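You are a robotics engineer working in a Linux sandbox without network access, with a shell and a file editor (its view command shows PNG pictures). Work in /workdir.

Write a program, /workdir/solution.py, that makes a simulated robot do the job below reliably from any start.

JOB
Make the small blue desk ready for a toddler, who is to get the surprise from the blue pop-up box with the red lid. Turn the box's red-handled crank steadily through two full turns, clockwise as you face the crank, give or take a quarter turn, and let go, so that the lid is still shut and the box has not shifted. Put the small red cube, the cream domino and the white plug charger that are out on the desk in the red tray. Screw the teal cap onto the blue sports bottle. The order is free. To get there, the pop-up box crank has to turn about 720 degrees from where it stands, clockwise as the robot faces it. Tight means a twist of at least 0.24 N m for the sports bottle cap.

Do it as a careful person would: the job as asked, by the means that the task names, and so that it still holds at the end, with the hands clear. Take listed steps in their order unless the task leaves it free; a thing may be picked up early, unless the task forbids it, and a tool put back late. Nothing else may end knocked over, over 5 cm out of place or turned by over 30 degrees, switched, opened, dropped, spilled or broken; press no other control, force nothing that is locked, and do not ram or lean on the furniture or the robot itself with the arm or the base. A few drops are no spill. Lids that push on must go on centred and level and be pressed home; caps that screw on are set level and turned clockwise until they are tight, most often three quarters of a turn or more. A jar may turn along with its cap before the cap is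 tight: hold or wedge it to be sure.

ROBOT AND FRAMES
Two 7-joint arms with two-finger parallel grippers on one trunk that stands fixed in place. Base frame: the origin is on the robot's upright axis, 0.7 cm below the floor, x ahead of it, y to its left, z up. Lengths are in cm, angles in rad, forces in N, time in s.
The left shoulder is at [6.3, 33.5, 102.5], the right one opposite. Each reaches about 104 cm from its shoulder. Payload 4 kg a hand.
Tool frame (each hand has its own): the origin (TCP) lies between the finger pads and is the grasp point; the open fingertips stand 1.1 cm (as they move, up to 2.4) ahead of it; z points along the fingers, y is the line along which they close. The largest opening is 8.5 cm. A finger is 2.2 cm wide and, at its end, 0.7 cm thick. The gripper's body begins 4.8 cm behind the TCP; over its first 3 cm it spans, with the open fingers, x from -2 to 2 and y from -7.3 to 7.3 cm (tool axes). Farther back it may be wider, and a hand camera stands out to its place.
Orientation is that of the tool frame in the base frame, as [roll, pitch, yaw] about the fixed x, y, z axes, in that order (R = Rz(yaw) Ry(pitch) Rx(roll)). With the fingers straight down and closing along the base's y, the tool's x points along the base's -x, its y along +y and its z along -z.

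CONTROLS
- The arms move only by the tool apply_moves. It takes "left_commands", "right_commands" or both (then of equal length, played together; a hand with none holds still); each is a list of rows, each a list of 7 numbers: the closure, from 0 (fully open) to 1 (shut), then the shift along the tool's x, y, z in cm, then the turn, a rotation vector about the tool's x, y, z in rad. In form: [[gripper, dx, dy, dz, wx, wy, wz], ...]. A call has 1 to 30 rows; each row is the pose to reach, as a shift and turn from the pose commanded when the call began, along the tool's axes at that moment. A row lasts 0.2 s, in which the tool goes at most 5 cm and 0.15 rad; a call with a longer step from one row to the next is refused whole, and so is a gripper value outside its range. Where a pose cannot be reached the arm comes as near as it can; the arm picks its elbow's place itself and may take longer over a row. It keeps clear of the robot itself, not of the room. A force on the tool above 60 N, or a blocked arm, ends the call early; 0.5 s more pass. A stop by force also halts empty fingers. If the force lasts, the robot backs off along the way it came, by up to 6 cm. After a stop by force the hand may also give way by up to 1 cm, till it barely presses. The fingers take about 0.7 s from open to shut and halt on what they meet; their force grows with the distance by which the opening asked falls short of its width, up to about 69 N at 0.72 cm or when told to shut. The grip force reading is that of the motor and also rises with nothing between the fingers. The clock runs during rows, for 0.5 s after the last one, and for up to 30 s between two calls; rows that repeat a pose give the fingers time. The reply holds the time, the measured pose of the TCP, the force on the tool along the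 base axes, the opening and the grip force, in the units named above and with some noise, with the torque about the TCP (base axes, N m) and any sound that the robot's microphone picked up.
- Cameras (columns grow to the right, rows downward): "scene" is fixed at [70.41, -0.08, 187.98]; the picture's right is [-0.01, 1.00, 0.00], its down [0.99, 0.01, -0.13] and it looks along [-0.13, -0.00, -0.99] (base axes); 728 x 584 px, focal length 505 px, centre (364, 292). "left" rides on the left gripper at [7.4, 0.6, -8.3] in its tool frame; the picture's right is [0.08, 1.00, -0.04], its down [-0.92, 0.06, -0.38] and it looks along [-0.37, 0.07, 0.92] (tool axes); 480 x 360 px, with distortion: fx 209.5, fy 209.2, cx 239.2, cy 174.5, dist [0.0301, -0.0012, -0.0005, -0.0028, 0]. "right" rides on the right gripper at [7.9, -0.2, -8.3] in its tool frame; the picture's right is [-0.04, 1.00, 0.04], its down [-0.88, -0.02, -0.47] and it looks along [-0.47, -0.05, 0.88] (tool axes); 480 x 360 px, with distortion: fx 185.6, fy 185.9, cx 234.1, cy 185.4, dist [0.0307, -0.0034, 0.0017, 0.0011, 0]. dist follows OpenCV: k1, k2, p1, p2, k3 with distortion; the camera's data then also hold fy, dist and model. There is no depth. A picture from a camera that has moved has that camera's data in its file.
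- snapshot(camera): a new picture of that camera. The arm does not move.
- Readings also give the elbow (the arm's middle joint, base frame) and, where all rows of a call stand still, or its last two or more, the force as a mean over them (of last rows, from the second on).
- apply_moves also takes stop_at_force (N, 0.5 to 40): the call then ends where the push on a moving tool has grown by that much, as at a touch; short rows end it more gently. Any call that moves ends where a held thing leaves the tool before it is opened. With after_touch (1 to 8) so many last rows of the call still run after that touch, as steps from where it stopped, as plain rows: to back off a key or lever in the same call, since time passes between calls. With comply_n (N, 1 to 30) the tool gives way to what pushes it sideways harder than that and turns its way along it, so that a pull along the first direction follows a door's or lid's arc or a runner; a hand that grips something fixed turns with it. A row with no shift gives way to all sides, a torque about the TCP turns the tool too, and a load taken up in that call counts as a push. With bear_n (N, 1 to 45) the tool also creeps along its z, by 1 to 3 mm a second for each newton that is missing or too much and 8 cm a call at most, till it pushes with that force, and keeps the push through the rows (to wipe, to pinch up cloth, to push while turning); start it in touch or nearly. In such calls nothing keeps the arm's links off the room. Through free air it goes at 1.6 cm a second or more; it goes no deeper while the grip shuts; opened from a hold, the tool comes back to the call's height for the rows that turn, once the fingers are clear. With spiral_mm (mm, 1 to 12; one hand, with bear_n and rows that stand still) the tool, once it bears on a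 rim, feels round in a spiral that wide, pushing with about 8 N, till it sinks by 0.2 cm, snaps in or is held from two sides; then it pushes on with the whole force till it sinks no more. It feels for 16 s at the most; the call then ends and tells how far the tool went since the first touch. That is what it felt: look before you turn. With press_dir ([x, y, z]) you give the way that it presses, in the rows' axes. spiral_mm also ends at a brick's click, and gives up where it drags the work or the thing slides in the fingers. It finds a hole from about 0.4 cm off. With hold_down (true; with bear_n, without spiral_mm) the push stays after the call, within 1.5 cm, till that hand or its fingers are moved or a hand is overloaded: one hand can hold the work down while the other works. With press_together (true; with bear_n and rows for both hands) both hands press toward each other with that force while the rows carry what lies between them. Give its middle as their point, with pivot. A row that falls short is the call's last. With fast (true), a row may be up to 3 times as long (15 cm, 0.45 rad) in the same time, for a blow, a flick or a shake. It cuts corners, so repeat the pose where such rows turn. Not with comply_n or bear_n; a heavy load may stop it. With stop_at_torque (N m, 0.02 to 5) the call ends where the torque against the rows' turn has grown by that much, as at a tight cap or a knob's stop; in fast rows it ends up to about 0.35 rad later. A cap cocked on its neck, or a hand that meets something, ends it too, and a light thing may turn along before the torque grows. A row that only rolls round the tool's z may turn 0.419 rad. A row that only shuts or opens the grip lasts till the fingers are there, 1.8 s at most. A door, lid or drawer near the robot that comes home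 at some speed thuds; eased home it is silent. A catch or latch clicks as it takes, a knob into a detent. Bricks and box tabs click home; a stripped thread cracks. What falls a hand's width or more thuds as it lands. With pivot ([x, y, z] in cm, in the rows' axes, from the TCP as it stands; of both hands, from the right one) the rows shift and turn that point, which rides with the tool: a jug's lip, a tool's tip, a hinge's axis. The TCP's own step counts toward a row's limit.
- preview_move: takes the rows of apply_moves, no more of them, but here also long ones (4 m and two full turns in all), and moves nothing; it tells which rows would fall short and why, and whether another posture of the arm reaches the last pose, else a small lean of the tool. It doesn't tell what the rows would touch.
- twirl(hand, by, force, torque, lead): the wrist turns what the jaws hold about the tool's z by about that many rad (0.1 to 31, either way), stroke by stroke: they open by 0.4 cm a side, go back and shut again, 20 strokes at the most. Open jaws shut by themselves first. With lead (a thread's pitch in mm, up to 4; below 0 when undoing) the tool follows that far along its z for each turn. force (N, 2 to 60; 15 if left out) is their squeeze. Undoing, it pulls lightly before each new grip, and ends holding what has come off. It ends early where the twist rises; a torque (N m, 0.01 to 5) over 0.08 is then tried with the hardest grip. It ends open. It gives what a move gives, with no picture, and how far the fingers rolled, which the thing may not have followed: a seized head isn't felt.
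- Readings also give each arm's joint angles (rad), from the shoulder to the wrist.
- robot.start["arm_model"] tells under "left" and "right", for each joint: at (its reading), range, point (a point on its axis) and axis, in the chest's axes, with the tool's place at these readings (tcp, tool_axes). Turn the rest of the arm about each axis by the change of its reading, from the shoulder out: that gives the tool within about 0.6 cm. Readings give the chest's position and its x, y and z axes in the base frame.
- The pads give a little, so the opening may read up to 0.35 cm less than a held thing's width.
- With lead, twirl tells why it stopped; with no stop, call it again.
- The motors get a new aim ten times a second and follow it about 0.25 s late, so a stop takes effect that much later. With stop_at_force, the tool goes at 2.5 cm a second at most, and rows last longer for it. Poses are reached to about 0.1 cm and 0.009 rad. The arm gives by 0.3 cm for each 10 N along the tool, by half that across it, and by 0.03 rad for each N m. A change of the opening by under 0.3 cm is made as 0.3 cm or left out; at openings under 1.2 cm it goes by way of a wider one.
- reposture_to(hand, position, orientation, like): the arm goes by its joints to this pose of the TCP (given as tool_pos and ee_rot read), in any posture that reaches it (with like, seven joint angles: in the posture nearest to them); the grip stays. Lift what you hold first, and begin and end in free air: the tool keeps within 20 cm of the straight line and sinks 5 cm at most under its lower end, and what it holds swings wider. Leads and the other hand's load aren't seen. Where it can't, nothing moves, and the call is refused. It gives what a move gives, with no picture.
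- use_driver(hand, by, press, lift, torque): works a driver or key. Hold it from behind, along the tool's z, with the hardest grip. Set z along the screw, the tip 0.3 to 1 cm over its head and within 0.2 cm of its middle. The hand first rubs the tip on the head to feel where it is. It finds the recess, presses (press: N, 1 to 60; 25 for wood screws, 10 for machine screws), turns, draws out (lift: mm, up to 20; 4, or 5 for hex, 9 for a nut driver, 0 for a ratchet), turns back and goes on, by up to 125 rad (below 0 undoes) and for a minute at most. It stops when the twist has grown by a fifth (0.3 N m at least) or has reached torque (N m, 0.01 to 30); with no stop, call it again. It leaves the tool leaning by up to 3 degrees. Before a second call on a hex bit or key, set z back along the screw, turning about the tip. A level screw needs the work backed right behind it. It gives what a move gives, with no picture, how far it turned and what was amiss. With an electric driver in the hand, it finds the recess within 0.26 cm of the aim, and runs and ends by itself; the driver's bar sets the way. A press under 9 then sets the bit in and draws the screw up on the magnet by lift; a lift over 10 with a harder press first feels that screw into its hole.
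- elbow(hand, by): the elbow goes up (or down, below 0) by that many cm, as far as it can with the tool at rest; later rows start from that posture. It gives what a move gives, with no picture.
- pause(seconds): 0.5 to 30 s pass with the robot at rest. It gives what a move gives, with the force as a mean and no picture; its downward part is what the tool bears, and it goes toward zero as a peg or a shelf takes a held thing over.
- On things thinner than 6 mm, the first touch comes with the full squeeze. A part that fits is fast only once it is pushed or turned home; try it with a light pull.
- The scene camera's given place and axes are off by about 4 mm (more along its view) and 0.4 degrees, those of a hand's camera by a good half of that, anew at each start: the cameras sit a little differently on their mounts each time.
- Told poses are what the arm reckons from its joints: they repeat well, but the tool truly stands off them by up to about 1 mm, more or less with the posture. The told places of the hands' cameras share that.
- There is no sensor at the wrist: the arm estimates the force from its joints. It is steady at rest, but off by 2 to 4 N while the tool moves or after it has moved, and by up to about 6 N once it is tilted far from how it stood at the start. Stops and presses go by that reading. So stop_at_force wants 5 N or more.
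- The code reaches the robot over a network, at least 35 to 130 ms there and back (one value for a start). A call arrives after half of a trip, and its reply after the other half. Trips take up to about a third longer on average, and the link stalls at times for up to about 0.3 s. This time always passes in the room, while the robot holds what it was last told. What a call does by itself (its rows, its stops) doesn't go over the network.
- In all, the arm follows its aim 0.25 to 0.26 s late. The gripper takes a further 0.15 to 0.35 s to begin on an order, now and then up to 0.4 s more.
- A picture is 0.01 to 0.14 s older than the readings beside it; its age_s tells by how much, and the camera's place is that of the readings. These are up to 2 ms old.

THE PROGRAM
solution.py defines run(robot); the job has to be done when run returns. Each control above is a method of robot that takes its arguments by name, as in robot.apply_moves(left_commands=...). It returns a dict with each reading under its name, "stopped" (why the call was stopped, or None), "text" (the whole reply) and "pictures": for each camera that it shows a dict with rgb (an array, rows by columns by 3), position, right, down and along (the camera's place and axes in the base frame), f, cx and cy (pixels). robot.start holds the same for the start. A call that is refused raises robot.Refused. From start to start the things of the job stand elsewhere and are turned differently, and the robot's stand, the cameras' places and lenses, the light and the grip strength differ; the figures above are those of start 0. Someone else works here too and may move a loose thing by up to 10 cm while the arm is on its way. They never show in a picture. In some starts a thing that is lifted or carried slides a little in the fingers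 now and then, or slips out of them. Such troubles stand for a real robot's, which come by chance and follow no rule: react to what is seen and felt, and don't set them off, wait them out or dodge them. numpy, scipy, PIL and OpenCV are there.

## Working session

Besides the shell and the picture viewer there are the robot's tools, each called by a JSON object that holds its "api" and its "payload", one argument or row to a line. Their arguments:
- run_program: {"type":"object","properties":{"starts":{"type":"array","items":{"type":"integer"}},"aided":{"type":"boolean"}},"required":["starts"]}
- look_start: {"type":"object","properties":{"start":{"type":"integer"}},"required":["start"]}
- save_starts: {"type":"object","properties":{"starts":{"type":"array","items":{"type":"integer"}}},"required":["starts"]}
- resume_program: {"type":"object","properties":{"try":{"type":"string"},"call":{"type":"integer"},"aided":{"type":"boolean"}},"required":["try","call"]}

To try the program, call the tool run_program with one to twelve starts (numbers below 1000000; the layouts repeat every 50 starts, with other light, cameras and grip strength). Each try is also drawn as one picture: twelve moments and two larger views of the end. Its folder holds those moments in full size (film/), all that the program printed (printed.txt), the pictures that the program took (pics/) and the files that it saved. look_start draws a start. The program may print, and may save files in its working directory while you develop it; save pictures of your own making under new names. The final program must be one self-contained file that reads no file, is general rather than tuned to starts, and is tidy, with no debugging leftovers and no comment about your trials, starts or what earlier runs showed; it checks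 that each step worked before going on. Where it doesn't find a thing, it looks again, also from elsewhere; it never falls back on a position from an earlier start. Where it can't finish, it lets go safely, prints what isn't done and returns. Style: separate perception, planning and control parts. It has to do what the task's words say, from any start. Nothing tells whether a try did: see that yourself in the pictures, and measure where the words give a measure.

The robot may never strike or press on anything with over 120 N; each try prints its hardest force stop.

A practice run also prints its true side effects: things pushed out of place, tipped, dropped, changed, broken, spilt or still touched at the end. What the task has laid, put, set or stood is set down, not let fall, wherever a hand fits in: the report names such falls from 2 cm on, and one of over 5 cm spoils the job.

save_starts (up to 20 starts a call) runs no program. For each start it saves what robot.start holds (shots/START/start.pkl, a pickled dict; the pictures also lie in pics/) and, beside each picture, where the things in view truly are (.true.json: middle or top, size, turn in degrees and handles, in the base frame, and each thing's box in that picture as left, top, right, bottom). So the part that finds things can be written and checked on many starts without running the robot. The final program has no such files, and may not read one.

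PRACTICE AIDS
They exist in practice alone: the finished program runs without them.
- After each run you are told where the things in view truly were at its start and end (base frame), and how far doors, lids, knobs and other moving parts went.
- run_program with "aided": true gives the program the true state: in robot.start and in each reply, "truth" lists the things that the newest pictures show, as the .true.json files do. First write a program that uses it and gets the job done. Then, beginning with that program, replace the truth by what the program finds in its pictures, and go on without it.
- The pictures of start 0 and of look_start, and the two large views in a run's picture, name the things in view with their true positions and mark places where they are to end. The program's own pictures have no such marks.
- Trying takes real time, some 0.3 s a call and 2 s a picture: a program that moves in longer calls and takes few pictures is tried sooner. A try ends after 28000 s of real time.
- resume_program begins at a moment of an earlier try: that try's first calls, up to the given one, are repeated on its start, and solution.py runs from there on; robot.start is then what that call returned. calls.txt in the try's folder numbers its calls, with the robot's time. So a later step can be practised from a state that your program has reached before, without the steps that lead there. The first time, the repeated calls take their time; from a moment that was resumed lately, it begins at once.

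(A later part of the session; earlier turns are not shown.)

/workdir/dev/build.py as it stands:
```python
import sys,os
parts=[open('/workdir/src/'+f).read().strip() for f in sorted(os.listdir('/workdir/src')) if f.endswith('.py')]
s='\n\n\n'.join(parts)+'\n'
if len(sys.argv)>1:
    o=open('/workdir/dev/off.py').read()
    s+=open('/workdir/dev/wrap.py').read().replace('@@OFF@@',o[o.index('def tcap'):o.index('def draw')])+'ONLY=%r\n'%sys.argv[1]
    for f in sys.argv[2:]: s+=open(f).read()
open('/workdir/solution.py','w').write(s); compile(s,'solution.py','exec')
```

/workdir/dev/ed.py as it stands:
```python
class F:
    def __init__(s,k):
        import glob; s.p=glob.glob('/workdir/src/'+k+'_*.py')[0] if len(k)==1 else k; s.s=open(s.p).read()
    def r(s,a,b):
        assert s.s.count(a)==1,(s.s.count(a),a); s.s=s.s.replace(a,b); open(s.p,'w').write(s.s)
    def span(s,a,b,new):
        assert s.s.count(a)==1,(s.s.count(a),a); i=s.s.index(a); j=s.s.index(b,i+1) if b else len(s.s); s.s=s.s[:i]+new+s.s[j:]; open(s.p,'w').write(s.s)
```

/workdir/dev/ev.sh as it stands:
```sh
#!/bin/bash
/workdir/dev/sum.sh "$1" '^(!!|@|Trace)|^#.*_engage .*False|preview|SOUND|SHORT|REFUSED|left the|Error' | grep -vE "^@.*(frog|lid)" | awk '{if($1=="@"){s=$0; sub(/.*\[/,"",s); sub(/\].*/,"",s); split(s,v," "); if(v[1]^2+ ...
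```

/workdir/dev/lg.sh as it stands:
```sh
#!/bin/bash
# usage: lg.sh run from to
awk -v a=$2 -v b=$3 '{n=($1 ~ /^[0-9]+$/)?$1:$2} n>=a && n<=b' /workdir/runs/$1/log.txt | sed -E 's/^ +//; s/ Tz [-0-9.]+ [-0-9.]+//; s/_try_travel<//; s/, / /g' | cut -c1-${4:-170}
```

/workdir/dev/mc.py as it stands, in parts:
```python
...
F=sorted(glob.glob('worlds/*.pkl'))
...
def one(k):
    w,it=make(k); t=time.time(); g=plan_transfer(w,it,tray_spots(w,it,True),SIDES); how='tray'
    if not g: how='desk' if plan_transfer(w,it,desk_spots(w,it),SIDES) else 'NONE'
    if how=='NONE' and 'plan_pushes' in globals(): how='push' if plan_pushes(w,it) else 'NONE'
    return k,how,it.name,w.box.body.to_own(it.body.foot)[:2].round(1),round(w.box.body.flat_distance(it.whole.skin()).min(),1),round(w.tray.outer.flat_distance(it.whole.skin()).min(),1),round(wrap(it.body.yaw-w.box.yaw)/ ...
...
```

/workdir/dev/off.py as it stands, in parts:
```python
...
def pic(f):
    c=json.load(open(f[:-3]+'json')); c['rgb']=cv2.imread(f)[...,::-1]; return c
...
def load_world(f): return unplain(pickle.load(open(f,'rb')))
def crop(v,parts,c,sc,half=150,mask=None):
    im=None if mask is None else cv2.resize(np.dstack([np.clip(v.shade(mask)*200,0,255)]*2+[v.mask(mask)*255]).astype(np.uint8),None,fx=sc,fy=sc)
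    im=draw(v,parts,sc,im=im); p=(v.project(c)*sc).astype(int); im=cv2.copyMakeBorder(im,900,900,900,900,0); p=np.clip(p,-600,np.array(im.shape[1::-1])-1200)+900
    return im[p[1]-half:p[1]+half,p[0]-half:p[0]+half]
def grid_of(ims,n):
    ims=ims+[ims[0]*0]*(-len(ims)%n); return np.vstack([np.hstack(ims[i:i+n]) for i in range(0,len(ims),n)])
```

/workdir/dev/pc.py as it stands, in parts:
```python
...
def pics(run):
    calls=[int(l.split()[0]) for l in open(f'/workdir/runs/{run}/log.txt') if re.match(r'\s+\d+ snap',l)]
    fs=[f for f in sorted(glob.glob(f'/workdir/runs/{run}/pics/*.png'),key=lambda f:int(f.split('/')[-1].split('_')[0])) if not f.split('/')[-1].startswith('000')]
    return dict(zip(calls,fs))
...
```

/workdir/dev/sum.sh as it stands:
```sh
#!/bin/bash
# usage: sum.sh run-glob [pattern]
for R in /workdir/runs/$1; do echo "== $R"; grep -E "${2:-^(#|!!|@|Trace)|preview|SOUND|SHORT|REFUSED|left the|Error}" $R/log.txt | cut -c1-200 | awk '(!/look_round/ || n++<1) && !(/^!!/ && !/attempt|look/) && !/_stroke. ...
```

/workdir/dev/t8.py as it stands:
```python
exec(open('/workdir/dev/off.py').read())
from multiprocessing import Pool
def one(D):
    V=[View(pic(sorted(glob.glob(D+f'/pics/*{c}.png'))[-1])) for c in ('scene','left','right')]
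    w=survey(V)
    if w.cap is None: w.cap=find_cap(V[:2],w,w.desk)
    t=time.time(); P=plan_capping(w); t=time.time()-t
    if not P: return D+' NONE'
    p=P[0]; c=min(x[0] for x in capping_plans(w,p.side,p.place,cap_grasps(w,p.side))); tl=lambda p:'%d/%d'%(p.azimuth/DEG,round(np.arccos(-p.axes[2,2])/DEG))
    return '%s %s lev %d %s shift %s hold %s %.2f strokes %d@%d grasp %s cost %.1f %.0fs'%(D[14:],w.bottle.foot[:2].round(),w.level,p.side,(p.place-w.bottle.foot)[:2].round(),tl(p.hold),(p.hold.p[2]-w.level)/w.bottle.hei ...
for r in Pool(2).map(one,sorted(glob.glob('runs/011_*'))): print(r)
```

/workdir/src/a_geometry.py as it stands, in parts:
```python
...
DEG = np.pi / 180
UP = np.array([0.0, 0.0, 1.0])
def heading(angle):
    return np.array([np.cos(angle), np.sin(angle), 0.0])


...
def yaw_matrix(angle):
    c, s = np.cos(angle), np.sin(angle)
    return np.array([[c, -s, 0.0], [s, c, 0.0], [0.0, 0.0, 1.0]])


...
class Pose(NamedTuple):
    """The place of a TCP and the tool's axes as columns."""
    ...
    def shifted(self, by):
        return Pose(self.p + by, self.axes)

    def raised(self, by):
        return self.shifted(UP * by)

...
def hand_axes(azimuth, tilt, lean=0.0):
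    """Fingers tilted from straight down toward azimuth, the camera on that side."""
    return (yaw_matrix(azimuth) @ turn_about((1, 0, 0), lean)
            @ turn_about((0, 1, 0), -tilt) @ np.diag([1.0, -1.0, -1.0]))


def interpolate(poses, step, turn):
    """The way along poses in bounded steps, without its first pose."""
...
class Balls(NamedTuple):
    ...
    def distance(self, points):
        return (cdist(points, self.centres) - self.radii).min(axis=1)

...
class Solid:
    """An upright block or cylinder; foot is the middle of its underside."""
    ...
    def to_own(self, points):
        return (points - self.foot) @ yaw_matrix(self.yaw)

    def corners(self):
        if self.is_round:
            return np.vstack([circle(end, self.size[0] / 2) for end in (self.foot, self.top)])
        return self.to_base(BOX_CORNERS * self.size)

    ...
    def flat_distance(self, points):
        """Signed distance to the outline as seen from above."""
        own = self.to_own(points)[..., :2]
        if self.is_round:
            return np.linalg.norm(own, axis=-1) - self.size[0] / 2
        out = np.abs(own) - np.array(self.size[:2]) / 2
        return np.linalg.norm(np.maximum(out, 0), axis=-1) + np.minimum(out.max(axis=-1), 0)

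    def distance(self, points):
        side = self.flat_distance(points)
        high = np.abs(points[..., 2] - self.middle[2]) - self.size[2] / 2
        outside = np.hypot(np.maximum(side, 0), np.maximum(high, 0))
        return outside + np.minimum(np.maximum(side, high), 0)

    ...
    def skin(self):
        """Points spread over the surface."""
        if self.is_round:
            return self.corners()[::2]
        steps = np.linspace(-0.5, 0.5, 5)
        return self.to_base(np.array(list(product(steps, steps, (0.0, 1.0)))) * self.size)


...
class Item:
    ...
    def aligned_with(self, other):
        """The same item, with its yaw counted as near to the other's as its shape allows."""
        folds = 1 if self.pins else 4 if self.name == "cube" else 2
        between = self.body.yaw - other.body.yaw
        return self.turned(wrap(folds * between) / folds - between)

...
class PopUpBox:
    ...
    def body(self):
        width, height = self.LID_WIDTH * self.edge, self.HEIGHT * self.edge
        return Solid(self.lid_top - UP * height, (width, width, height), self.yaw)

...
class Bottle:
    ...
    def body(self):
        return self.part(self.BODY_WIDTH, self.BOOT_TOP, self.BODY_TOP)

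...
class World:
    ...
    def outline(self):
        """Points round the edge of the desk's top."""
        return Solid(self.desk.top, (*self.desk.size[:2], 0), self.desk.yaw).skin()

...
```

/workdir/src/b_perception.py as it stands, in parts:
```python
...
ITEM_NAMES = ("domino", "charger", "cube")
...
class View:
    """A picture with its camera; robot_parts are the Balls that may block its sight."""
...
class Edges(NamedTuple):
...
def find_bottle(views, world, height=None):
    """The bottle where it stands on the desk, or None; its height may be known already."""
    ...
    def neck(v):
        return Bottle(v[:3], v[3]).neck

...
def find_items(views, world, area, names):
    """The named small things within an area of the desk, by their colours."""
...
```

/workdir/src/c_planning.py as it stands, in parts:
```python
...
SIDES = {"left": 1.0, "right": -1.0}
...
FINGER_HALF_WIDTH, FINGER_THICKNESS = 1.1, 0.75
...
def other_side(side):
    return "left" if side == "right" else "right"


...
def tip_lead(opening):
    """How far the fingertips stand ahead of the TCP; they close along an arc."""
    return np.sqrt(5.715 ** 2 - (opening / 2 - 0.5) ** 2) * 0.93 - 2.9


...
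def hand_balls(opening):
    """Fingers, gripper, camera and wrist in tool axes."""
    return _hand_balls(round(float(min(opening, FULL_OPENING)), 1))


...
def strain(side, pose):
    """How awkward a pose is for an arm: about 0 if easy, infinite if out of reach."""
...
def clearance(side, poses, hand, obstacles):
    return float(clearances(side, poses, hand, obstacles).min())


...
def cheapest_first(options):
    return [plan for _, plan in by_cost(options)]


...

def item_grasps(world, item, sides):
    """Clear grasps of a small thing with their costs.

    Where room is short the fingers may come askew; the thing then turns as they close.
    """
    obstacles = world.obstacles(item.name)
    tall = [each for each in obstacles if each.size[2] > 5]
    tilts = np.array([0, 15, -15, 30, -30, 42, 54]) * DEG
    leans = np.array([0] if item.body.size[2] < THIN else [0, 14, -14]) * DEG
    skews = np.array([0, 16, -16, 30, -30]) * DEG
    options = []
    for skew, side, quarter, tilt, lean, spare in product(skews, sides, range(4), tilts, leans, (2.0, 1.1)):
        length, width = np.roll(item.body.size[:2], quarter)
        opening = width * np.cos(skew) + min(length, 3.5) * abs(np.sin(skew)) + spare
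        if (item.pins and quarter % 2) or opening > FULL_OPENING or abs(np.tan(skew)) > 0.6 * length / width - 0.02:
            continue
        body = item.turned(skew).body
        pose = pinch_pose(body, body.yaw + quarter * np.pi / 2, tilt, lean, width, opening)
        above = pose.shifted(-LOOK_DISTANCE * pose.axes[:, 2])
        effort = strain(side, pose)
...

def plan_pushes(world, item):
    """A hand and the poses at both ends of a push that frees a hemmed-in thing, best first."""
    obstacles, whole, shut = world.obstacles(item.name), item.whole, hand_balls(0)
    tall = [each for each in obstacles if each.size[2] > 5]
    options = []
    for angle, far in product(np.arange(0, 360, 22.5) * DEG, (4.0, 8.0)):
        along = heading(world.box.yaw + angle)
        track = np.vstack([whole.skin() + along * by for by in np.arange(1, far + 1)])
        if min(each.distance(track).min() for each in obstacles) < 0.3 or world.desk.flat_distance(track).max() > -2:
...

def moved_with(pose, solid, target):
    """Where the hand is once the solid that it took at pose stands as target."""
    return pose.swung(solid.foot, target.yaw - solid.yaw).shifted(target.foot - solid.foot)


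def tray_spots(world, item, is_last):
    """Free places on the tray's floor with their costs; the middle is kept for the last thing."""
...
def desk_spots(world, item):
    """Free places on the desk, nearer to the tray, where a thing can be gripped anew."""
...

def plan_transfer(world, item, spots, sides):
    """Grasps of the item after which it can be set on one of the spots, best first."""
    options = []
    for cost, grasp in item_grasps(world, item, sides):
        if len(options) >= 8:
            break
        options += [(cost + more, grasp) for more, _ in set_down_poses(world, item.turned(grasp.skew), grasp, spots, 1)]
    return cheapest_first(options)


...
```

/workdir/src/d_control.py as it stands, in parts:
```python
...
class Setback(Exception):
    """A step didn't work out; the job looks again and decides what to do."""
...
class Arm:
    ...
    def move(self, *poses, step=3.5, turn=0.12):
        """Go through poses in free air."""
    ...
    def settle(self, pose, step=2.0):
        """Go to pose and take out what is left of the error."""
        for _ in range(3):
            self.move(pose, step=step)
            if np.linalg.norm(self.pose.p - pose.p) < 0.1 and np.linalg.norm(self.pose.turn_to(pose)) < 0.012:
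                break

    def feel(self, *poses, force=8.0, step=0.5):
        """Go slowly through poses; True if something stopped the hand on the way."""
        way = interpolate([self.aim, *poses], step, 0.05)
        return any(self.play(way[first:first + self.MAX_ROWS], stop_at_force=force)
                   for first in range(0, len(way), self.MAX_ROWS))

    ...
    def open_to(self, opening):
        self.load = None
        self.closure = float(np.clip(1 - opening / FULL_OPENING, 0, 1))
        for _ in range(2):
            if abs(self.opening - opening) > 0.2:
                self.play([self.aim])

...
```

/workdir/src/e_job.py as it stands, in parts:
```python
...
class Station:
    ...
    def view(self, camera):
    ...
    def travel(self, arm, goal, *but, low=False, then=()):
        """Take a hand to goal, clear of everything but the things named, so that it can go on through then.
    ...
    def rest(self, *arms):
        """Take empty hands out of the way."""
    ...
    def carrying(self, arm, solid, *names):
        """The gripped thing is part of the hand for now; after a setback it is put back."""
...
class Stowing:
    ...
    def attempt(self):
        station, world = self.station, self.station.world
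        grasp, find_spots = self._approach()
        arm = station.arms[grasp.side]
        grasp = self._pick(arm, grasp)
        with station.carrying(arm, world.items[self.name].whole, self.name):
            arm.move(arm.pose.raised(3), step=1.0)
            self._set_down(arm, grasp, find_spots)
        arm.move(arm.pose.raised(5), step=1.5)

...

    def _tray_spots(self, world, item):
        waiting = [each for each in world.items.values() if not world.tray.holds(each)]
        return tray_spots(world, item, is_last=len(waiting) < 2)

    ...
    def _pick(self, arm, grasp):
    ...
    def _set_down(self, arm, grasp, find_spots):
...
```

```bash
cd /workdir && python3 - <<'E'
exec(open('/workdir/dev/ed.py').read())
c=F('c')
c.span("def plan_pushes(","def moved_with",'''def freeing_shifts(world, item):
    """Clear straight ways on which a thing slides away from the tall things, each with the room at its end."""
    obstacles, whole = world.obstacles(item.name), item.whole
    tall = [each for each in obstacles if each.size[2] > 5]
    for angle, far in product(np.arange(0, 360, 22.5) * DEG, (5.0, 10.0)):
        shift = far * heading(world.box.yaw + angle)
        track = np.vstack([whole.skin() + shift * share for share in np.linspace(0.1, 1, 10)])
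        room, later = (min(each.distance(whole.middle + by) for each in tall) for by in (0, shift))
        if (later > room + 1 and world.desk.flat_distance(track).max() < -2
                and min(each.distance(track).min() for each in obstacles) > 0.3):
            yield shift, later


def plan_pushes(world, item):
    """A hand and the poses at both ends of a push with shut fingers that frees a hemmed-in thing, best first."""
    obstacles, whole, shut = world.obstacles(item.name), item.whole, hand_balls(0)
    attitudes = [hand_axes(world.box.yaw + swing * DEG, tilt * DEG) @ yaw_matrix(spin * DEG)
                 for swing, tilt, spin in product(range(-100, 101, 20), (10, 30, 45, 56), (0, -90, 90))]
    options = []
    for (shift, room), side, axes in product(freeing_shifts(world, item), SIDES, attitudes):
        along = shift / np.linalg.norm(shift)
        behind = np.abs(whole.to_own(whole.foot + along)) @ whole.size / 2 + 1.8
        tip = whole.foot - along * behind + UP * (0.25 + np.abs(axes[2, :2]) @ (FINGER_HALF_WIDTH, FINGER_THICKNESS))
        start = Pose(tip - axes[:, 2] * tip_lead(0), axes)
        if np.isfinite(strain(side, start)) and clearance(side, [start], shut, obstacles + [world.desk]) > 0.15:
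            end = start.shifted(shift + 0.9 * along)
            way = [start.raised(5), start, end, end.raised(5)]
            gap = clearance(side, way[:1] + interpolate(way, 2.5, 1.0), shut, obstacles)
            if gap > 0.15:
                effort = max(strain(side, pose) for pose in way)
                options.append((effort + 2 * axes[2, 2] + 2 * max(0, 1.3 - gap) - 0.6 * min(room, 9), (side, start, end)))
    return cheapest_first(options)


''')
e=F('e')
e.span('''        station, world = self.station, self.station.world
        grasp, find_spots = self._approach()''',"    def _tray_spots",'''        """Plan, and plan anew if a close look shows that the item has moved."""
        for _ in range(3):
            grasp, find_spots = self._plan()
            if self._push_free() if grasp is None else self._transfer(grasp, find_spots):
                return
        raise Setback(f"the {self.name} doesn't stay in its place")

    def _plan(self):
        """A grasp and where it takes the item: to the tray or, failing that, to a handier place."""
        world = self.station.world
        item = world.items[self.name]
        grasps = item_grasps(world, item)
        for find_spots in (self._tray_spots, desk_spots):
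            useful = useful_grasps(world, item, grasps, find_spots(world, item))
            if useful:
                return useful[(self.attempts // 2) % len(useful)], find_spots
        return None, None

    def _approach(self, arm, opening, above, pose):
        """Bring a hand over the item; returns the pose corrected by a close look, or None if it has moved."""
        station, world = self.station, self.station.world
        item = world.items[self.name]
        station.rest(station.arms[other_side(arm.side)])
        arm.open_to(opening)
        station.travel(arm, above, then=[pose])
        area = Solid(item.body.foot, (10, 10, 0))
        seen = find_items([station.view(arm.side)], world, area, ITEM_NAMES).get(self.name)
        if seen is None:
            raise Setback(f"the {self.name} isn't where it was")
        world.items[self.name] = seen = seen.aligned_with(item)
        has_moved = np.linalg.norm(seen.whole.corners() - item.whole.corners(), axis=1).max() > 0.8
        return None if has_moved else moved_with(pose, item.body, seen.body)

    def _transfer(self, grasp, find_spots):
        station, arm = self.station, self.station.arms[grasp.side]
        pose = self._approach(arm, grasp.opening, grasp.above, grasp.pose)
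        if pose is None:
            return False
        grasp = self._pick(arm, grasp._replace(pose=pose))
        with station.carrying(arm, station.world.items[self.name].whole, self.name):
            arm.move(arm.pose.raised(3), step=1.0)
            self._set_down(arm, grasp, find_spots)
        arm.move(arm.pose.raised(5), step=1.5)
        return True

    def _push_free(self):
        """Slide an item that no hand can grip to where there is more room."""
        world = self.station.world
        pushes = plan_pushes(world, world.items[self.name])
        if not pushes:
            raise Setback(f"no hand reaches the {self.name}")
        side, start, end = pushes[self.attempts % len(pushes)]
        arm = self.station.arms[side]
        if self._approach(arm, 0.0, start.raised(5), start) is None:
            return False
        arm.feel(start.raised(-0.8), step=0.4)
        lift = arm.pose.p[2] + 0.25 - start.p[2]
        if lift > 1.0:
            raise Setback(f"the fingers met something beside the {self.name}")
        arm.settle(start.raised(lift))
        arm.feel(end.raised(lift))
        arm.move(arm.pose.shifted(0.1 * (start.p - end.p)), arm.pose.raised(5), step=1.0)
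        return True

''')
c.r("def item_grasps(world, item, sides):","def item_grasps(world, item):")
c.r("product(skews, sides,","product(skews, SIDES,")
c.r("def plan_transfer(world, item, spots, sides):\n    \"\"\"Grasps of the item after","def useful_grasps(world, item, grasps, spots):\n    \"\"\"Those grasps of the item after")
c.r("for cost, grasp in item_grasps(world, item, sides):","for cost, grasp in grasps[:60]:")
m=F('/workdir/dev/mc.py')
m.r("g=plan_transfer(w,it,tray_spots(w,it,True),SIDES)","G=item_grasps(w,it); g=useful_grasps(w,it,G,tray_spots(w,it,True))")
m.r("plan_transfer(w,it,desk_spots(w,it),SIDES)","useful_grasps(w,it,G,desk_spots(w,it))")
E
cat > dev/t9.py <<'E'
__name__='x'; exec(open('/workdir/dev/mc.py').read())
for k in (15,22,36,42,47,52,72,130,141): print(*one(k))
E
python3 dev/t9.py;  sed -i 's/plan_capping(w)/plan_capping(w,False)/' dev/t8.py; python3 dev/t8.py; python3 dev/build.py dhucw
```

```text
15 NONE cube [12.3 -2.7] 3.1 22.0 16 2.5
22 NONE charger [12.6  4.5] 2.4 9.3 -143 1.5
36 push domino [9.7 2.3] 1.3 12.7 -172 1.7
42 NONE cube [12.5  0.3] 3.4 13.5 79 1.4
47 NONE cube [11.1  1. ] 1.7 20.0 42 2.3
52 NONE cube [13.9  1.2] 5.5 13.2 46 1.3
72 NONE cube [11.4  2.6] 2.4 11.2 -79 1.6
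130 NONE cube [11.1  0.7] 2.1 20.9 5 1.8
141 push cube [10.7 -0.9] 2.7 16.3 24 2.1
1 [85.  5.] lev 66 left shift [-3.  3.] hold 52/86 0.50 strokes 5@-28 grasp -42/25 cost 3.0 4s
14 [ 77. -51.] lev 67 right shift [ 0. 28.] hold -62/86 0.50 strokes 5@68 grasp 85/52 cost 0.9 1s
2 [ 65. -52.] lev 75 right shift [14. 33.] hold -59/86 0.50 strokes 5@71 grasp -51/25 cost 2.5 1s
4 [ 67. -40.] lev 76 right shift [ 9. 22.] hold -60/86 0.60 strokes 5@72 grasp -43/25 cost 1.9 3s
53 [ 84. -25.] lev 68 right shift [ 0. 16.] hold -52/86 0.50 strokes 5@67 grasp 76/45 cost 0.9 4s
runs/011_start56 NONE
60 [ 91. -23.] lev 67 right shift [-14.  33.] hold -42/86 0.50 strokes 5@81 grasp 76/52 cost 1.2 4s
63 [ 89. -41.] lev 77 right shift [-6. 15.] hold -62/86 0.60 strokes 5@65 grasp -39/35 cost 2.7 1s
65 [ 80. -33.] lev 74 right shift [ 6. 15.] hold -44/86 0.50 strokes 5@61 grasp -42/35 cost 2.7 2s
66 [ 81. -12.] lev 67 right shift [3. 3.] hold -52/86 0.50 strokes 5@77 grasp 75/52 cost 1.1 1s
68 [ 71. -41.] lev 75 right shift [8. 8.] hold -53/86 0.60 strokes 5@70 grasp -47/25 cost 2.5 2s
8 [ 88. -45.] lev 76 right shift [-9. 22.] hold -61/86 0.72 strokes 5@78 grasp -38/25 cost 3.7 2s
```

{"api": "run_program", "payload": {
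  "starts": [9,11,13,14,15,16],
  "aided": true
}}

```text
start 9: the program ran to its end; ended at 667 s after 341 calls; force stops 0; side effects: none; picture: runs/021_start9/film.png
truly, at the start (base frame, cm): pop-up box crank middle [50.2, -8.8, 85.5], turned to 0.0 degrees (shut 0.0, open 360.0); cube block middle [61.4, 4.7, 76.9], turned 118.0 degrees; domino tray middle [60.5, 20.7, 76.7], turned -176.0 degrees; domino middle [70.3, 32.6, 75.8], turned 91.0 degrees; domino tray top [60.5, 20.7, 75.8], turned -176.0 degrees; plug charger middle [53.3, 7.5, 76.6], turned -4.0 degrees; sports bottle middle [86.0, -26.8, 88.1], turned 13.0 degrees; pop-up box lid middle [59.6, -8.0, 89.4], turned to 0.5 degrees (shut 0.0, open 115.0); pop-up box middle [59.6, -8.1, 82.2], turned -176.0 degrees; sports bottle cap middle [57.9, -29.5, 78.0], turned -86.0 degrees
truly, at the end (base frame, cm): pop-up box crank middle [50.3, -8.4, 85.5], turned to 715.0 degrees (shut 0.0, open 360.0); cube block middle [62.8, 20.7, 77.4], turned -176.0 degrees; domino tray middle [60.5, 20.5, 76.7], turned -176.0 degrees; domino middle [67.1, 21.1, 76.2], turned 94.0 degrees; domino tray top [60.5, 20.5, 75.8], turned -176.0 degrees; plug charger middle [55.7, 20.2, 77.0], turned -86.0 degrees; sports bottle middle [85.9, -26.6, 88.2], turned 9.0 degrees; pop-up box lid middle [59.7, -7.9, 89.3], turned to 0.0 degrees (shut 0.0, open 115.0)
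truly, parts that move: pop-up box crank turns from 0 (shut) to 360 (open) degrees: 0 at the start, 0 to 715 on the way, 715 at the end; pop-up box lid turns from 0 (shut) to 115 (open) degrees: 0.5 at the start, 0 to 0.5 on the way, 0 at the end; small desk drawer slides from 0 (shut) to 315 (open) mm: 0 at the start, 0 to 0 on the way, 0 at the end; pop-up box frog slides from 0 (shut) to 105 (open) mm: 1.1 at the start, 1.1 to 1.1 on the way, 1.1 at the end
Setback in screwing the cap onto the bottle: the right hand lost what it held.
The desk is ready.

start 11: the program ran to its end; ended at 285 s after 151 calls; force stops 0; side effects: none; picture: runs/021_start11/film.png
truly, at the start (base frame, cm): pop-up box crank middle [52.8, -22.4, 85.5], turned to 0.0 degrees (shut 0.0, open 360.0); cube block middle [78.7, -17.6, 76.9], turned 49.0 degrees; domino tray middle [62.8, -3.0, 76.7], turned 12.0 degrees; domino middle [73.1, 20.4, 75.8], turned 54.0 degrees; domino tray top [62.8, -3.0, 75.8], turned 12.0 degrees; plug charger middle [56.4, 12.5, 76.6], turned -94.0 degrees; sports bottle middle [69.1, -36.6, 88.7], turned 67.0 degrees; pop-up box lid middle [62.3, -22.4, 89.4], turned to 0.5 degrees (shut 0.0, open 115.0)
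truly, at the end (base frame, cm): pop-up box crank middle [52.9, -22.1, 85.5], turned to 714.8 degrees (shut 0.0, open 360.0); cube block middle [64.5, -2.6, 77.4], turned 13.0 degrees; domino tray middle [62.8, -3.0, 76.7], turned 12.0 degrees; domino middle [69.4, -1.7, 76.2], turned 104.0 degrees; domino tray top [62.8, -3.0, 75.8], turned 12.0 degrees; plug charger middle [57.9, -3.9, 77.0], turned -92.0 degrees; sports bottle middle [69.1, -36.6, 88.7], turned 67.0 degrees; pop-up box lid middle [62.4, -22.4, 89.4], turned to 0.0 degrees (shut 0.0, open 115.0); sports bottle cap middle [58.6, -43.8, 78.2], turned -92.0 degrees
truly, parts that move: pop-up box crank turns from 0 (shut) to 360 (open) degrees: 0 at the start, 0 to 714.9 on the way, 714.8 at the end; pop-up box lid turns from 0 (shut) to 115 (open) degrees: 0.5 at the start, 0 to 0.5 on the way, 0 at the end; small desk drawer slides from 0 (shut) to 316 (open) mm: 0 at the start, 0 to 0 on the way, 0 at the end; pop-up box frog slides from 0 (shut) to 105 (open) mm: 1.1 at the start, 1.1 to 1.1 on the way, 1.1 at the end
Setback in screwing the cap onto the bottle: there is no place where both hands reach the bottle.
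Setback in screwing the cap onto the bottle: there is no place where both hands reach the bottle.
Setback in screwing the cap onto the bottle: there is no place where both hands reach the bottle.
Setback in screwing the cap onto the bottle: there is no place where both hands reach the bottle.
Setback in screwing the cap onto the bottle: there is no place where both hands reach the bottle.
Setback in screwing the cap onto the bottle: there is no place where both hands reach the bottle.
Not done: screwing the cap onto the bottle.

start 13: the program ran to its end; ended at 591 s after 321 calls; force stops 0; side effects: none; picture: runs/021_start13/film.png
truly, at the start (base frame, cm): pop-up box crank middle [52.2, -30.1, 87.9], turned to 0.0 degrees (shut 0.0, open 360.0); cube block middle [74.6, -40.6, 79.2], turned 84.0 degrees; domino tray middle [71.2, 3.0, 78.9], turned -93.0 degrees; domino middle [62.0, -18.4, 78.0], turned 87.0 degrees; domino tray top [71.2, 3.0, 78.0], turned -93.0 degrees; plug charger middle [57.8, 14.4, 78.8], turned 111.0 degrees; sports bottle middle [88.5, -40.3, 91.3], turned 3.0 degrees; pop-up box lid middle [61.9, -30.2, 91.9], turned to 0.5 degrees (shut 0.0, open 115.0)
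truly, at the end (base frame, cm): pop-up box crank middle [52.3, -29.9, 87.9], turned to 717.4 degrees (shut 0.0, open 360.0); cube block middle [69.5, 3.9, 79.6], turned 27.0 degrees; domino tray middle [71.2, 3.0, 78.9], turned -93.0 degrees; domino middle [71.6, 8.1, 78.4], turned 177.0 degrees; domino tray top [71.2, 3.0, 78.0], turned -93.0 degrees; plug charger middle [71.0, -2.1, 79.3], turned 177.0 degrees; sports bottle middle [89.1, -40.5, 91.3], turned 1.0 degrees; pop-up box lid middle [62.0, -30.2, 91.8], turned to 0.1 degrees (shut 0.0, open 115.0); pop-up box middle [62.0, -30.4, 84.5], turned 178.0 degrees
truly, parts that move: pop-up box crank turns from 0 (shut) to 360 (open) degrees: 0 at the start, 0 to 717.4 on the way, 717.4 at the end; pop-up box lid turns from 0 (shut) to 115 (open) degrees: 0.5 at the start, 0 to 0.5 on the way, 0.1 at the end; small desk drawer slides from 0 (shut) to 322 (open) mm: 0 at the start, 0 to 0 on the way, 0 at the end; pop-up box frog slides from 0 (shut) to 107 (open) mm: 1.7 at the start, 1.1 to 1.7 on the way, 1.2 at the end
Setback in putting the cube in the tray: there is no clear way for the right hand.
The desk is ready.

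start 14: the program ran to its end; ended at 566 s after 291 calls; force stops 0; side effects: none; picture: runs/021_start14/film.png
truly, at the start (base frame, cm): pop-up box crank middle [48.8, -26.3, 76.6], turned to 0.0 degrees (shut 0.0, open 360.0); cube block middle [61.9, -16.6, 68.9], turned 88.0 degrees; domino tray middle [54.6, -10.2, 68.7], turned 92.0 degrees; domino middle [67.4, -3.6, 68.0], turned 176.0 degrees; domino tray top [54.6, -10.2, 68.0], turned 92.0 degrees; plug charger middle [67.4, 3.5, 68.7], turned -174.0 degrees; sports bottle middle [77.9, -50.7, 79.2], turned 78.0 degrees; pop-up box lid middle [57.2, -26.9, 80.1], turned to 0.5 degrees (shut 0.0, open 115.0); sports bottle cap middle [52.6, -45.6, 70.0], turned -96.0 degrees; pop-up box middle [57.2, -27.1, 73.7], turned 174.0 degrees
truly, at the end (base frame, cm): pop-up box crank middle [49.1, -25.8, 76.6], turned to 716.0 degrees (shut 0.0, open 360.0); cube block middle [54.4, -14.8, 69.3], turned 92.0 degrees; domino tray middle [54.5, -10.2, 68.7], turned 92.0 degrees; domino middle [54.8, -6.1, 68.3], turned -178.0 degrees; domino tray top [54.5, -10.2, 68.0], turned 92.0 degrees; plug charger middle [54.8, -11.4, 69.0], turned -179.0 degrees; sports bottle middle [78.0, -50.5, 79.2], turned 76.0 degrees; pop-up box lid middle [57.5, -26.8, 80.0], turned to 0.0 degrees (shut 0.0, open 115.0)
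truly, parts that move: pop-up box crank turns from 0 (shut) to 360 (open) degrees: 0 at the start, 0 to 716 on the way, 716 at the end; pop-up box lid turns from 0 (shut) to 115 (open) degrees: 0.5 at the start, 0 to 0.5 on the way, 0 at the end; small desk drawer slides from 0 (shut) to 280 (open) mm: 0 at the start, 0 to 0 on the way, 0 at the end; pop-up box frog slides from 0 (shut) to 93 (open) mm: 1 at the start, 1 to 1 on the way, 1 at the end
Setback in turning the crank twice (it has turned 714 degrees): the right hand fell short of its aim.
The desk is ready.

start 15: the program ran to its end; ended at 694 s after 378 calls; force stops 0; side effects: none; picture: runs/021_start15/film.png
truly, at the start (base frame, cm): pop-up box crank middle [52.6, -25.2, 84.9], turned to 0.0 degrees (shut 0.0, open 360.0); cube block middle [68.3, -35.1, 76.2], turned -167.0 degrees; domino tray middle [62.6, -0.4, 76.0], turned 130.0 degrees; domino middle [56.6, 15.9, 75.1], turned -72.0 degrees; domino tray top [62.6, -0.4, 75.1], turned 130.0 degrees; plug charger middle [66.6, 19.5, 75.9], turned -28.0 degrees; sports bottle middle [79.5, -32.3, 87.9], turned 57.0 degrees; pop-up box lid middle [62.1, -24.5, 88.7], turned to 0.5 degrees (shut 0.0, open 115.0); pop-up box middle [62.1, -24.7, 81.5], turned -177.0 degrees; sports bottle cap middle [60.0, -46.2, 77.4], turned -87.0 degrees
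truly, at the end (base frame, cm): pop-up box crank middle [52.8, -25.0, 84.9], turned to 717.1 degrees (shut 0.0, open 360.0); cube block middle [62.3, 0.1, 76.7], turned 40.0 degrees; domino tray middle [62.6, -0.4, 76.0], turned 130.0 degrees; domino middle [58.9, 4.1, 75.5], turned 41.0 degrees; domino tray top [62.6, -0.4, 75.1], turned 130.0 degrees; plug charger middle [65.8, -4.6, 76.3], turned 26.0 degrees; sports bottle middle [79.3, -32.1, 87.9], turned 57.0 degrees; pop-up box lid middle [62.3, -24.5, 88.7], turned to 0.0 degrees (shut 0.0, open 115.0)
truly, parts that move: pop-up box crank turns from 0 (shut) to 360 (open) degrees: 0 at the start, 0 to 717.1 on the way, 717.1 at the end; pop-up box lid turns from 0 (shut) to 115 (open) degrees: 0.5 at the start, 0 to 0.5 on the way, 0 at the end; small desk drawer slides from 0 (shut) to 317 (open) mm: 0 at the start, 0 to 0 on the way, 0 at the end; pop-up box frog slides from 0 (shut) to 106 (open) mm: 1.1 at the start, 1.1 to 1.1 on the way, 1.1 at the end
Setback in putting the bottle back: not all that it needs is to be seen.
Setback in putting the bottle back: not all that it needs is to be seen.
Not done: putting the bottle back.

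start 16: the program ran to its end; ended at 567 s after 300 calls; force stops 0; side effects: none; picture: runs/021_start16/film.png
truly, at the start (base frame, cm): pop-up box crank middle [50.8, -9.6, 76.4], turned to 0.0 degrees (shut 0.0, open 360.0); cube block middle [78.4, 6.1, 68.6], turned 125.0 degrees; domino tray middle [61.3, 12.7, 68.4], turned -45.0 degrees; domino middle [54.6, 23.6, 67.7], turned -166.0 degrees; domino tray top [61.3, 12.7, 67.7], turned -45.0 degrees; plug charger middle [59.6, 1.4, 68.4], turned -75.0 degrees; sports bottle middle [80.2, -11.2, 78.5], turned -175.0 degrees; pop-up box lid middle [59.2, -9.1, 79.8], turned to 0.5 degrees (shut 0.0, open 115.0); pop-up box middle [59.2, -9.2, 73.4], turned -177.0 degrees; sports bottle cap middle [57.3, -28.3, 69.6], turned -87.0 degrees
truly, at the end (base frame, cm): pop-up box crank middle [50.9, -9.5, 76.4], turned to 716.8 degrees (shut 0.0, open 360.0); cube block middle [60.9, 13.1, 69.0], turned 46.0 degrees; domino tray middle [61.3, 12.7, 68.4], turned -45.0 degrees; domino middle [58.4, 15.6, 68.0], turned -135.0 degrees; domino tray top [61.3, 12.7, 67.7], turned -45.0 degrees; plug charger middle [63.8, 10.3, 68.7], turned -134.0 degrees; sports bottle middle [80.2, -11.4, 78.5], turned -174.0 degrees
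truly, parts that move: pop-up box crank turns from 0 (shut) to 360 (open) degrees: 0 at the start, 0 to 716.8 on the way, 716.8 at the end; pop-up box lid turns from 0 (shut) to 115 (open) degrees: 0.5 at the start, 0 to 0.5 on the way, 0 at the end; small desk drawer slides from 0 (shut) to 281 (open) mm: 0 at the start, 0 to 0 on the way, 0 at the end
Setback in putting the domino in the tray: the domino isn't where it was.
The desk is ready.
```

```bash
cd /workdir; dev/ev.sh '021*'
```

```text
== /workdir/runs/021_start11
!! 85 attempt there is no place where both hands reach the bottle
!! 88 attempt there is no place where both hands reach the bottle
!! 91 attempt there is no place where both hands reach the bottle
!! 142 attempt there is no place where both hands reach the bottle
!! 145 attempt there is no place where both hands reach the bottle
!! 148 attempt there is no place where both hands reach the bottle
== /workdir/runs/021_start13
!! 74 attempt there is no clear way for the right hand
@ 263 sports bottle cap moved [ 0.5 -0.2  0. ] tilt 0
== /workdir/runs/021_start14
@ 118 sports bottle cap moved [-0.1  0.   4.1] tilt 0
@ 267 pop-up box moved [0.2 0.  0. ] tilt 0
!! 279 attempt the right hand fell short of its aim
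== /workdir/runs/021_start15
    71 preview right hand would fall short: row 4, 5, 6 (row 4: joint 7 at its end (1 is at the shoulder); short by 0.3 cm and 0.017 rad; another post
@ 309 pop-up box moved [0.2 0.  0. ] tilt 0
== /workdir/runs/021_start16
@ 11 domino moved [-4.1 -3.9  0. ] tilt 0
!! 12 attempt the domino isn't where it was
== /workdir/runs/021_start9
@ 123 sports bottle cap moved [20.7 10.8 -4.1] tilt 0
    123 R move<_try_travel<travel<_aim_cap t 227.9 [71.96, -19.82, 103.51] F [1.3, 0.7, 0.1] Tz 0.1 -0.04 w 1.47 0.1 J 0.1 0.5 0.1 1.5 -0.9 0.6 1.2 E 
!! 125 attempt the right hand lost what it held
@ 310 pop-up box moved [0.2 0.  0. ] tilt 0
```

```bash
cd /workdir; ls runs | tail -8; dev/lg.sh 021_start9 119 127; dev/sum.sh 021_start15 'look_round' >/dev/null; grep look_round runs/021_start15/log.txt | cut -c1-170 | tail -7; dev/lg.sh 021_start13 68 76; dev/lg.sh 021_start14 277 281
```

```text
020_start6
020_start7
021_start11
021_start13
021_start14
021_start15
021_start16
021_start9
119 R feel<_pick_cap t 221.7 [57.64 -29.63 77.7] F [2.7 -1.5 0.8] w 8.51 0.1  
120 R grip<_pick_cap<_set_cap t 223.6 [57.56 -29.63 77.7] F [2.5 -2.3 -0.7] w 6.59 82.3  
# 120 _pick_cap 0.1s cap -0.0 -0.2 -4 az 65 tilt 45
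121 R move<_set_cap t 225.3 [57.51 -29.62 81.72] F [1.7 -0.2 0.3] w 6.59 82.6  
@ 123 sports bottle cap moved [20.7 10.8 -4.1] tilt 0
123 R move<travel<_aim_cap t 227.9 [71.96 -19.82 103.51] F [1.3 0.7 0.1] w 1.47 0.1 J 0.1 0.5 0.1 1.5 -0.9 0.6 1.2 E 139 STOP in row 9 (right hand): the held thing left t
!! 123 _aim_cap the right hand lost what it held
124 L open_to<_holding_bottle<__exit__ t 229.1 [86.19 -15.23 87.16] F [0.0 1.6 0.9] w 8.51 0.0  
125 L move<_holding_bottle<__exit__ t 232.5 [81.08 -7.81 85.76] F [-0.4 1.6 2.1] w 8.51 0.0  
!! 125 attempt the right hand lost what it held
127 L move<rest t 237.4 [62.04 24.93 117.25] F [0.0 1.7 0.7] w 8.51 0.0 J -0.5 0.5 -0.1 1.8 1.5 -1.4 -0.8 E 140 
    374 snap left view<look_round<look_from_elsewhere
    375 snap right view<look_round<look_from_elsewhere
# 375 look_round 11.6s lev -0.0|lid -0.0 -0.1 0.1|hdl 0.2 0.0 0.0 -0.1|bot NONE|cap NONE|tray -0.1 -0.1 0.6 0.7|cub -0.3 0.0 -0.2 0|dom -0.3 0.1 0.0 0|cha -0.3 0.0 0.0 0
    376 snap scene view<look_round
    377 snap left view<look_round
    378 snap right view<look_round
# 378 look_round 3.5s lev -0.0|lid 0.2 -0.2 -0.1|hdl 0.3 -0.1 -0.2 -0.1|bot NONE|cap NONE|tray -0.2 -0.2 0.8 0.6|cub -0.0 -0.2 -0.1 0|dom -0.0 -0.0 0.0 0|cha -0.1 -0.1 0.
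68 snap right view<_follow<_pick
# 68 _follow 0.0s cub -0.1 -0.1 0.2 0
69 R move<settle<_pick t 114.4 [74.06 -43.99 85.15] F [-0.7 -0.1 -1.0] w 5.43 0.1  
70 R feel<_pick t 117.1 [74.42 -41.59 80.77] F [-1.3 -0.3 0.4] w 5.43 0.0  
71 R grip<_pick<_transfer t 118.5 [74.42 -41.64 80.78] F [-1.4 -0.2 0.5] w 3.2 60.1  
# 71 _pick 0.0s cube right az 83 tilt 29 w 3.2 of 5.4
72 R move<_transfer t 119.6 [74.43 -41.65 83.7] F [0.1 -0.7 -1.5] w 3.2 60.1  
!! 72 _set_down there is no clear way for the right hand
73 R feel<put_back<carrying t 124.8 [74.42 -41.61 80.82] F [-1.1 -0.8 0.3] w 3.2 59.7  
74 R open_to<put_back<carrying<__exit__ t 126.0 [74.42 -41.61 80.84] F [-1.2 -0.8 0.4] w 4.68 0.0  
!! 74 attempt there is no clear way for the right hand
75 R move<rest t 127.5 [74.03 -44.55 86.06] F [-1.4 -0.3 -0.3] w 4.68 0.0  
277 L move<_push t 538.9 [38.28 -24.7 79.4] F [1.1 0.9 -2.0] w 0.0 58.2  
278 snap left view
# 278 _measure_box 0.1s turned 713 hdl -0.2 -0.0 0.2 0.5 crank 716.0 lid [57.5 -26.8 80.0] now -0.0
279 R move t 541.2 [57.46 -27.18 83.69] F [-1.7 -0.3 -0.5] w 0.0 58.7  
!! 279 attempt the right hand fell short of its aim
281 L move<rest t 545.0 [61.94 8.43 109.64] F [-1.7 -0.5 -2.2] w 0.0 58.6 J 0.3 0.3 -0.0 2.1 0.4 -0.5 -1.2 E 143 
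```

```bash
cd /workdir && sed -n 156,232p src/b_perception.py; cat > dev/t9.py <<'E'
exec(open('/workdir/dev/off.py').read()); sys.path.append('dev'); from pc import pics
P=pics('021_start15'); V=[View(pic(P[i])) for i in (376,377,378)]; w=load_world('runs/021_start15/world378.pkl'); b=load_world('runs/021_start15/world005.pkl').bottle
_f=fit_outline
def fit_outline(*a,**k):
    r=_f(*a,**k); print(a[1],a[3],r[:2]); return r
for v in V: v.desk_outline=w.outline()
print(find_bottle(V,w,b.height),find_bottle(V,w),b.mouth,b.height)
cv2.imwrite('v/a.png',grid_of([crop(v,[b.neck.corners(),b.body.corners()],b.body.middle,2,mask=m) for m in (None,'cyan') for v in V],3))
E
python3 dev/t9.py
```

```text
def coloured(views, colour, points, hiders=()):
    """Which points have that colour in every view that sees them, and how many views do."""
    agreed, count = np.ones(points.shape[:-1], bool), np.zeros(points.shape[:-1], int)
    for view in views:
        seen = view.sees(points, hiders)
        agreed &= ~seen | (view.sample(view.mask(colour), view.project(points)) > 0.3)
        count += seen
    return agreed & (count > 0), count


def patches(mask, grid, least_area):
    """Connected patches of a mask over a level grid as (area, flat Solid), largest first."""
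    cell = np.linalg.norm(grid[0, 1] - grid[0, 0])
    mask = ndimage.binary_fill_holes(ndimage.binary_closing(mask, iterations=2))
    labels, count = ndimage.label(ndimage.binary_opening(mask))
    found = []
    for label in range(1, count + 1):
        points = grid[labels == label]
        if len(points) * cell ** 2 >= least_area:
            centre, sides, angle = cv2.minAreaRect(points[:, :2].astype(np.float32))
            yaw = angle * DEG + (np.pi / 2 if sides[0] < sides[1] else 0)
            found.append((len(points) * cell ** 2,
                          Solid(at_height(centre, points[0, 2]), (max(sides), min(sides), 0), yaw)))
    return sorted(found, key=lambda each: -each[0])


class Edges(NamedTuple):
    """Places on a model's outline, each between two of its points, and the edge found there."""
    first: np.ndarray
    second: np.ndarray
    share: np.ndarray
    normal: np.ndarray
    found: np.ndarray
    strength: np.ndarray

    def misfit(self, pixels):
        at = pixels[self.first] + self.share * (pixels[self.second] - pixels[self.first])
        return ((at - self.found) * self.normal).sum(axis=1)


def find_edges(view, shade, points, pixels, reach, hiders, others):
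    """Search across the outline of a convex body for where the shade drops."""
    hull = cv2.convexHull(pixels.astype(np.float32), returnPoints=False).ravel()
    sides = pixels[np.roll(hull, -1)] - pixels[hull]
    lengths = np.linalg.norm(sides, axis=1) + 1e-9
    ends = np.cumsum(lengths)
    along = np.arange(0.5, ends[-1], max(1.5, ends[-1] / 240))
    side = np.searchsorted(ends, along)
    first, second = hull[side], np.roll(hull, -1)[side]
    share = (1 - (ends[side] - along) / lengths[side])[:, None]
    normal = sides[side][:, ::-1] * (1, -1) / lengths[side][:, None]
    at = pixels[first] + share * sides[side]
    usable = view.sees(points[first] + share * (points[second] - points[first]), hiders)
    for other in others:
        usable &= np.array([cv2.pointPolygonTest(other, tuple(p), True) < -1.5 for p in at.tolist()], bool)
    steps = np.arange(-reach - 2.5, reach + 2.6, 0.25)
    lines = at[:, None] + steps[:, None] * normal[:, None]
    drop = -ndimage.gaussian_filter1d(view.sample(shade, lines), 2.5, axis=1, order=1, mode="nearest") * 4
    drop *= ndimage.minimum_filter1d(view.sample(view.clear, lines), 17, axis=1) > 0.99
    peaks = (drop == ndimage.maximum_filter1d(drop, 5, axis=1)) & (np.abs(steps) <= reach)
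    best = np.argmax(drop * peaks * (1 - 0.5 * (steps / reach) ** 2), axis=1)
    rows = np.arange(len(best))
    edges = Edges(first, second, share, normal, lines[rows, best], (drop * peaks)[rows, best])
    return Edges(*(each[usable] for each in edges))


def fit_outline(views, colour, model, guess, spread, reach, hiders=()):
    """Fit a model of convex parts to the outlines that the views show.

    model maps the parameters to one array of points for each part; spread tells
    how far each may lie from its guess; reach is the first search width in cm.
    Each view may shift as far as its mounting is in doubt. Returns the
    parameters, the share of the visible outline that lies on an edge, and the shifts.
    """
    guess, count = np.asarray(guess, float), len(guess)
None None [ 79.79 -32.49 100.76] 26.278589452415073
```

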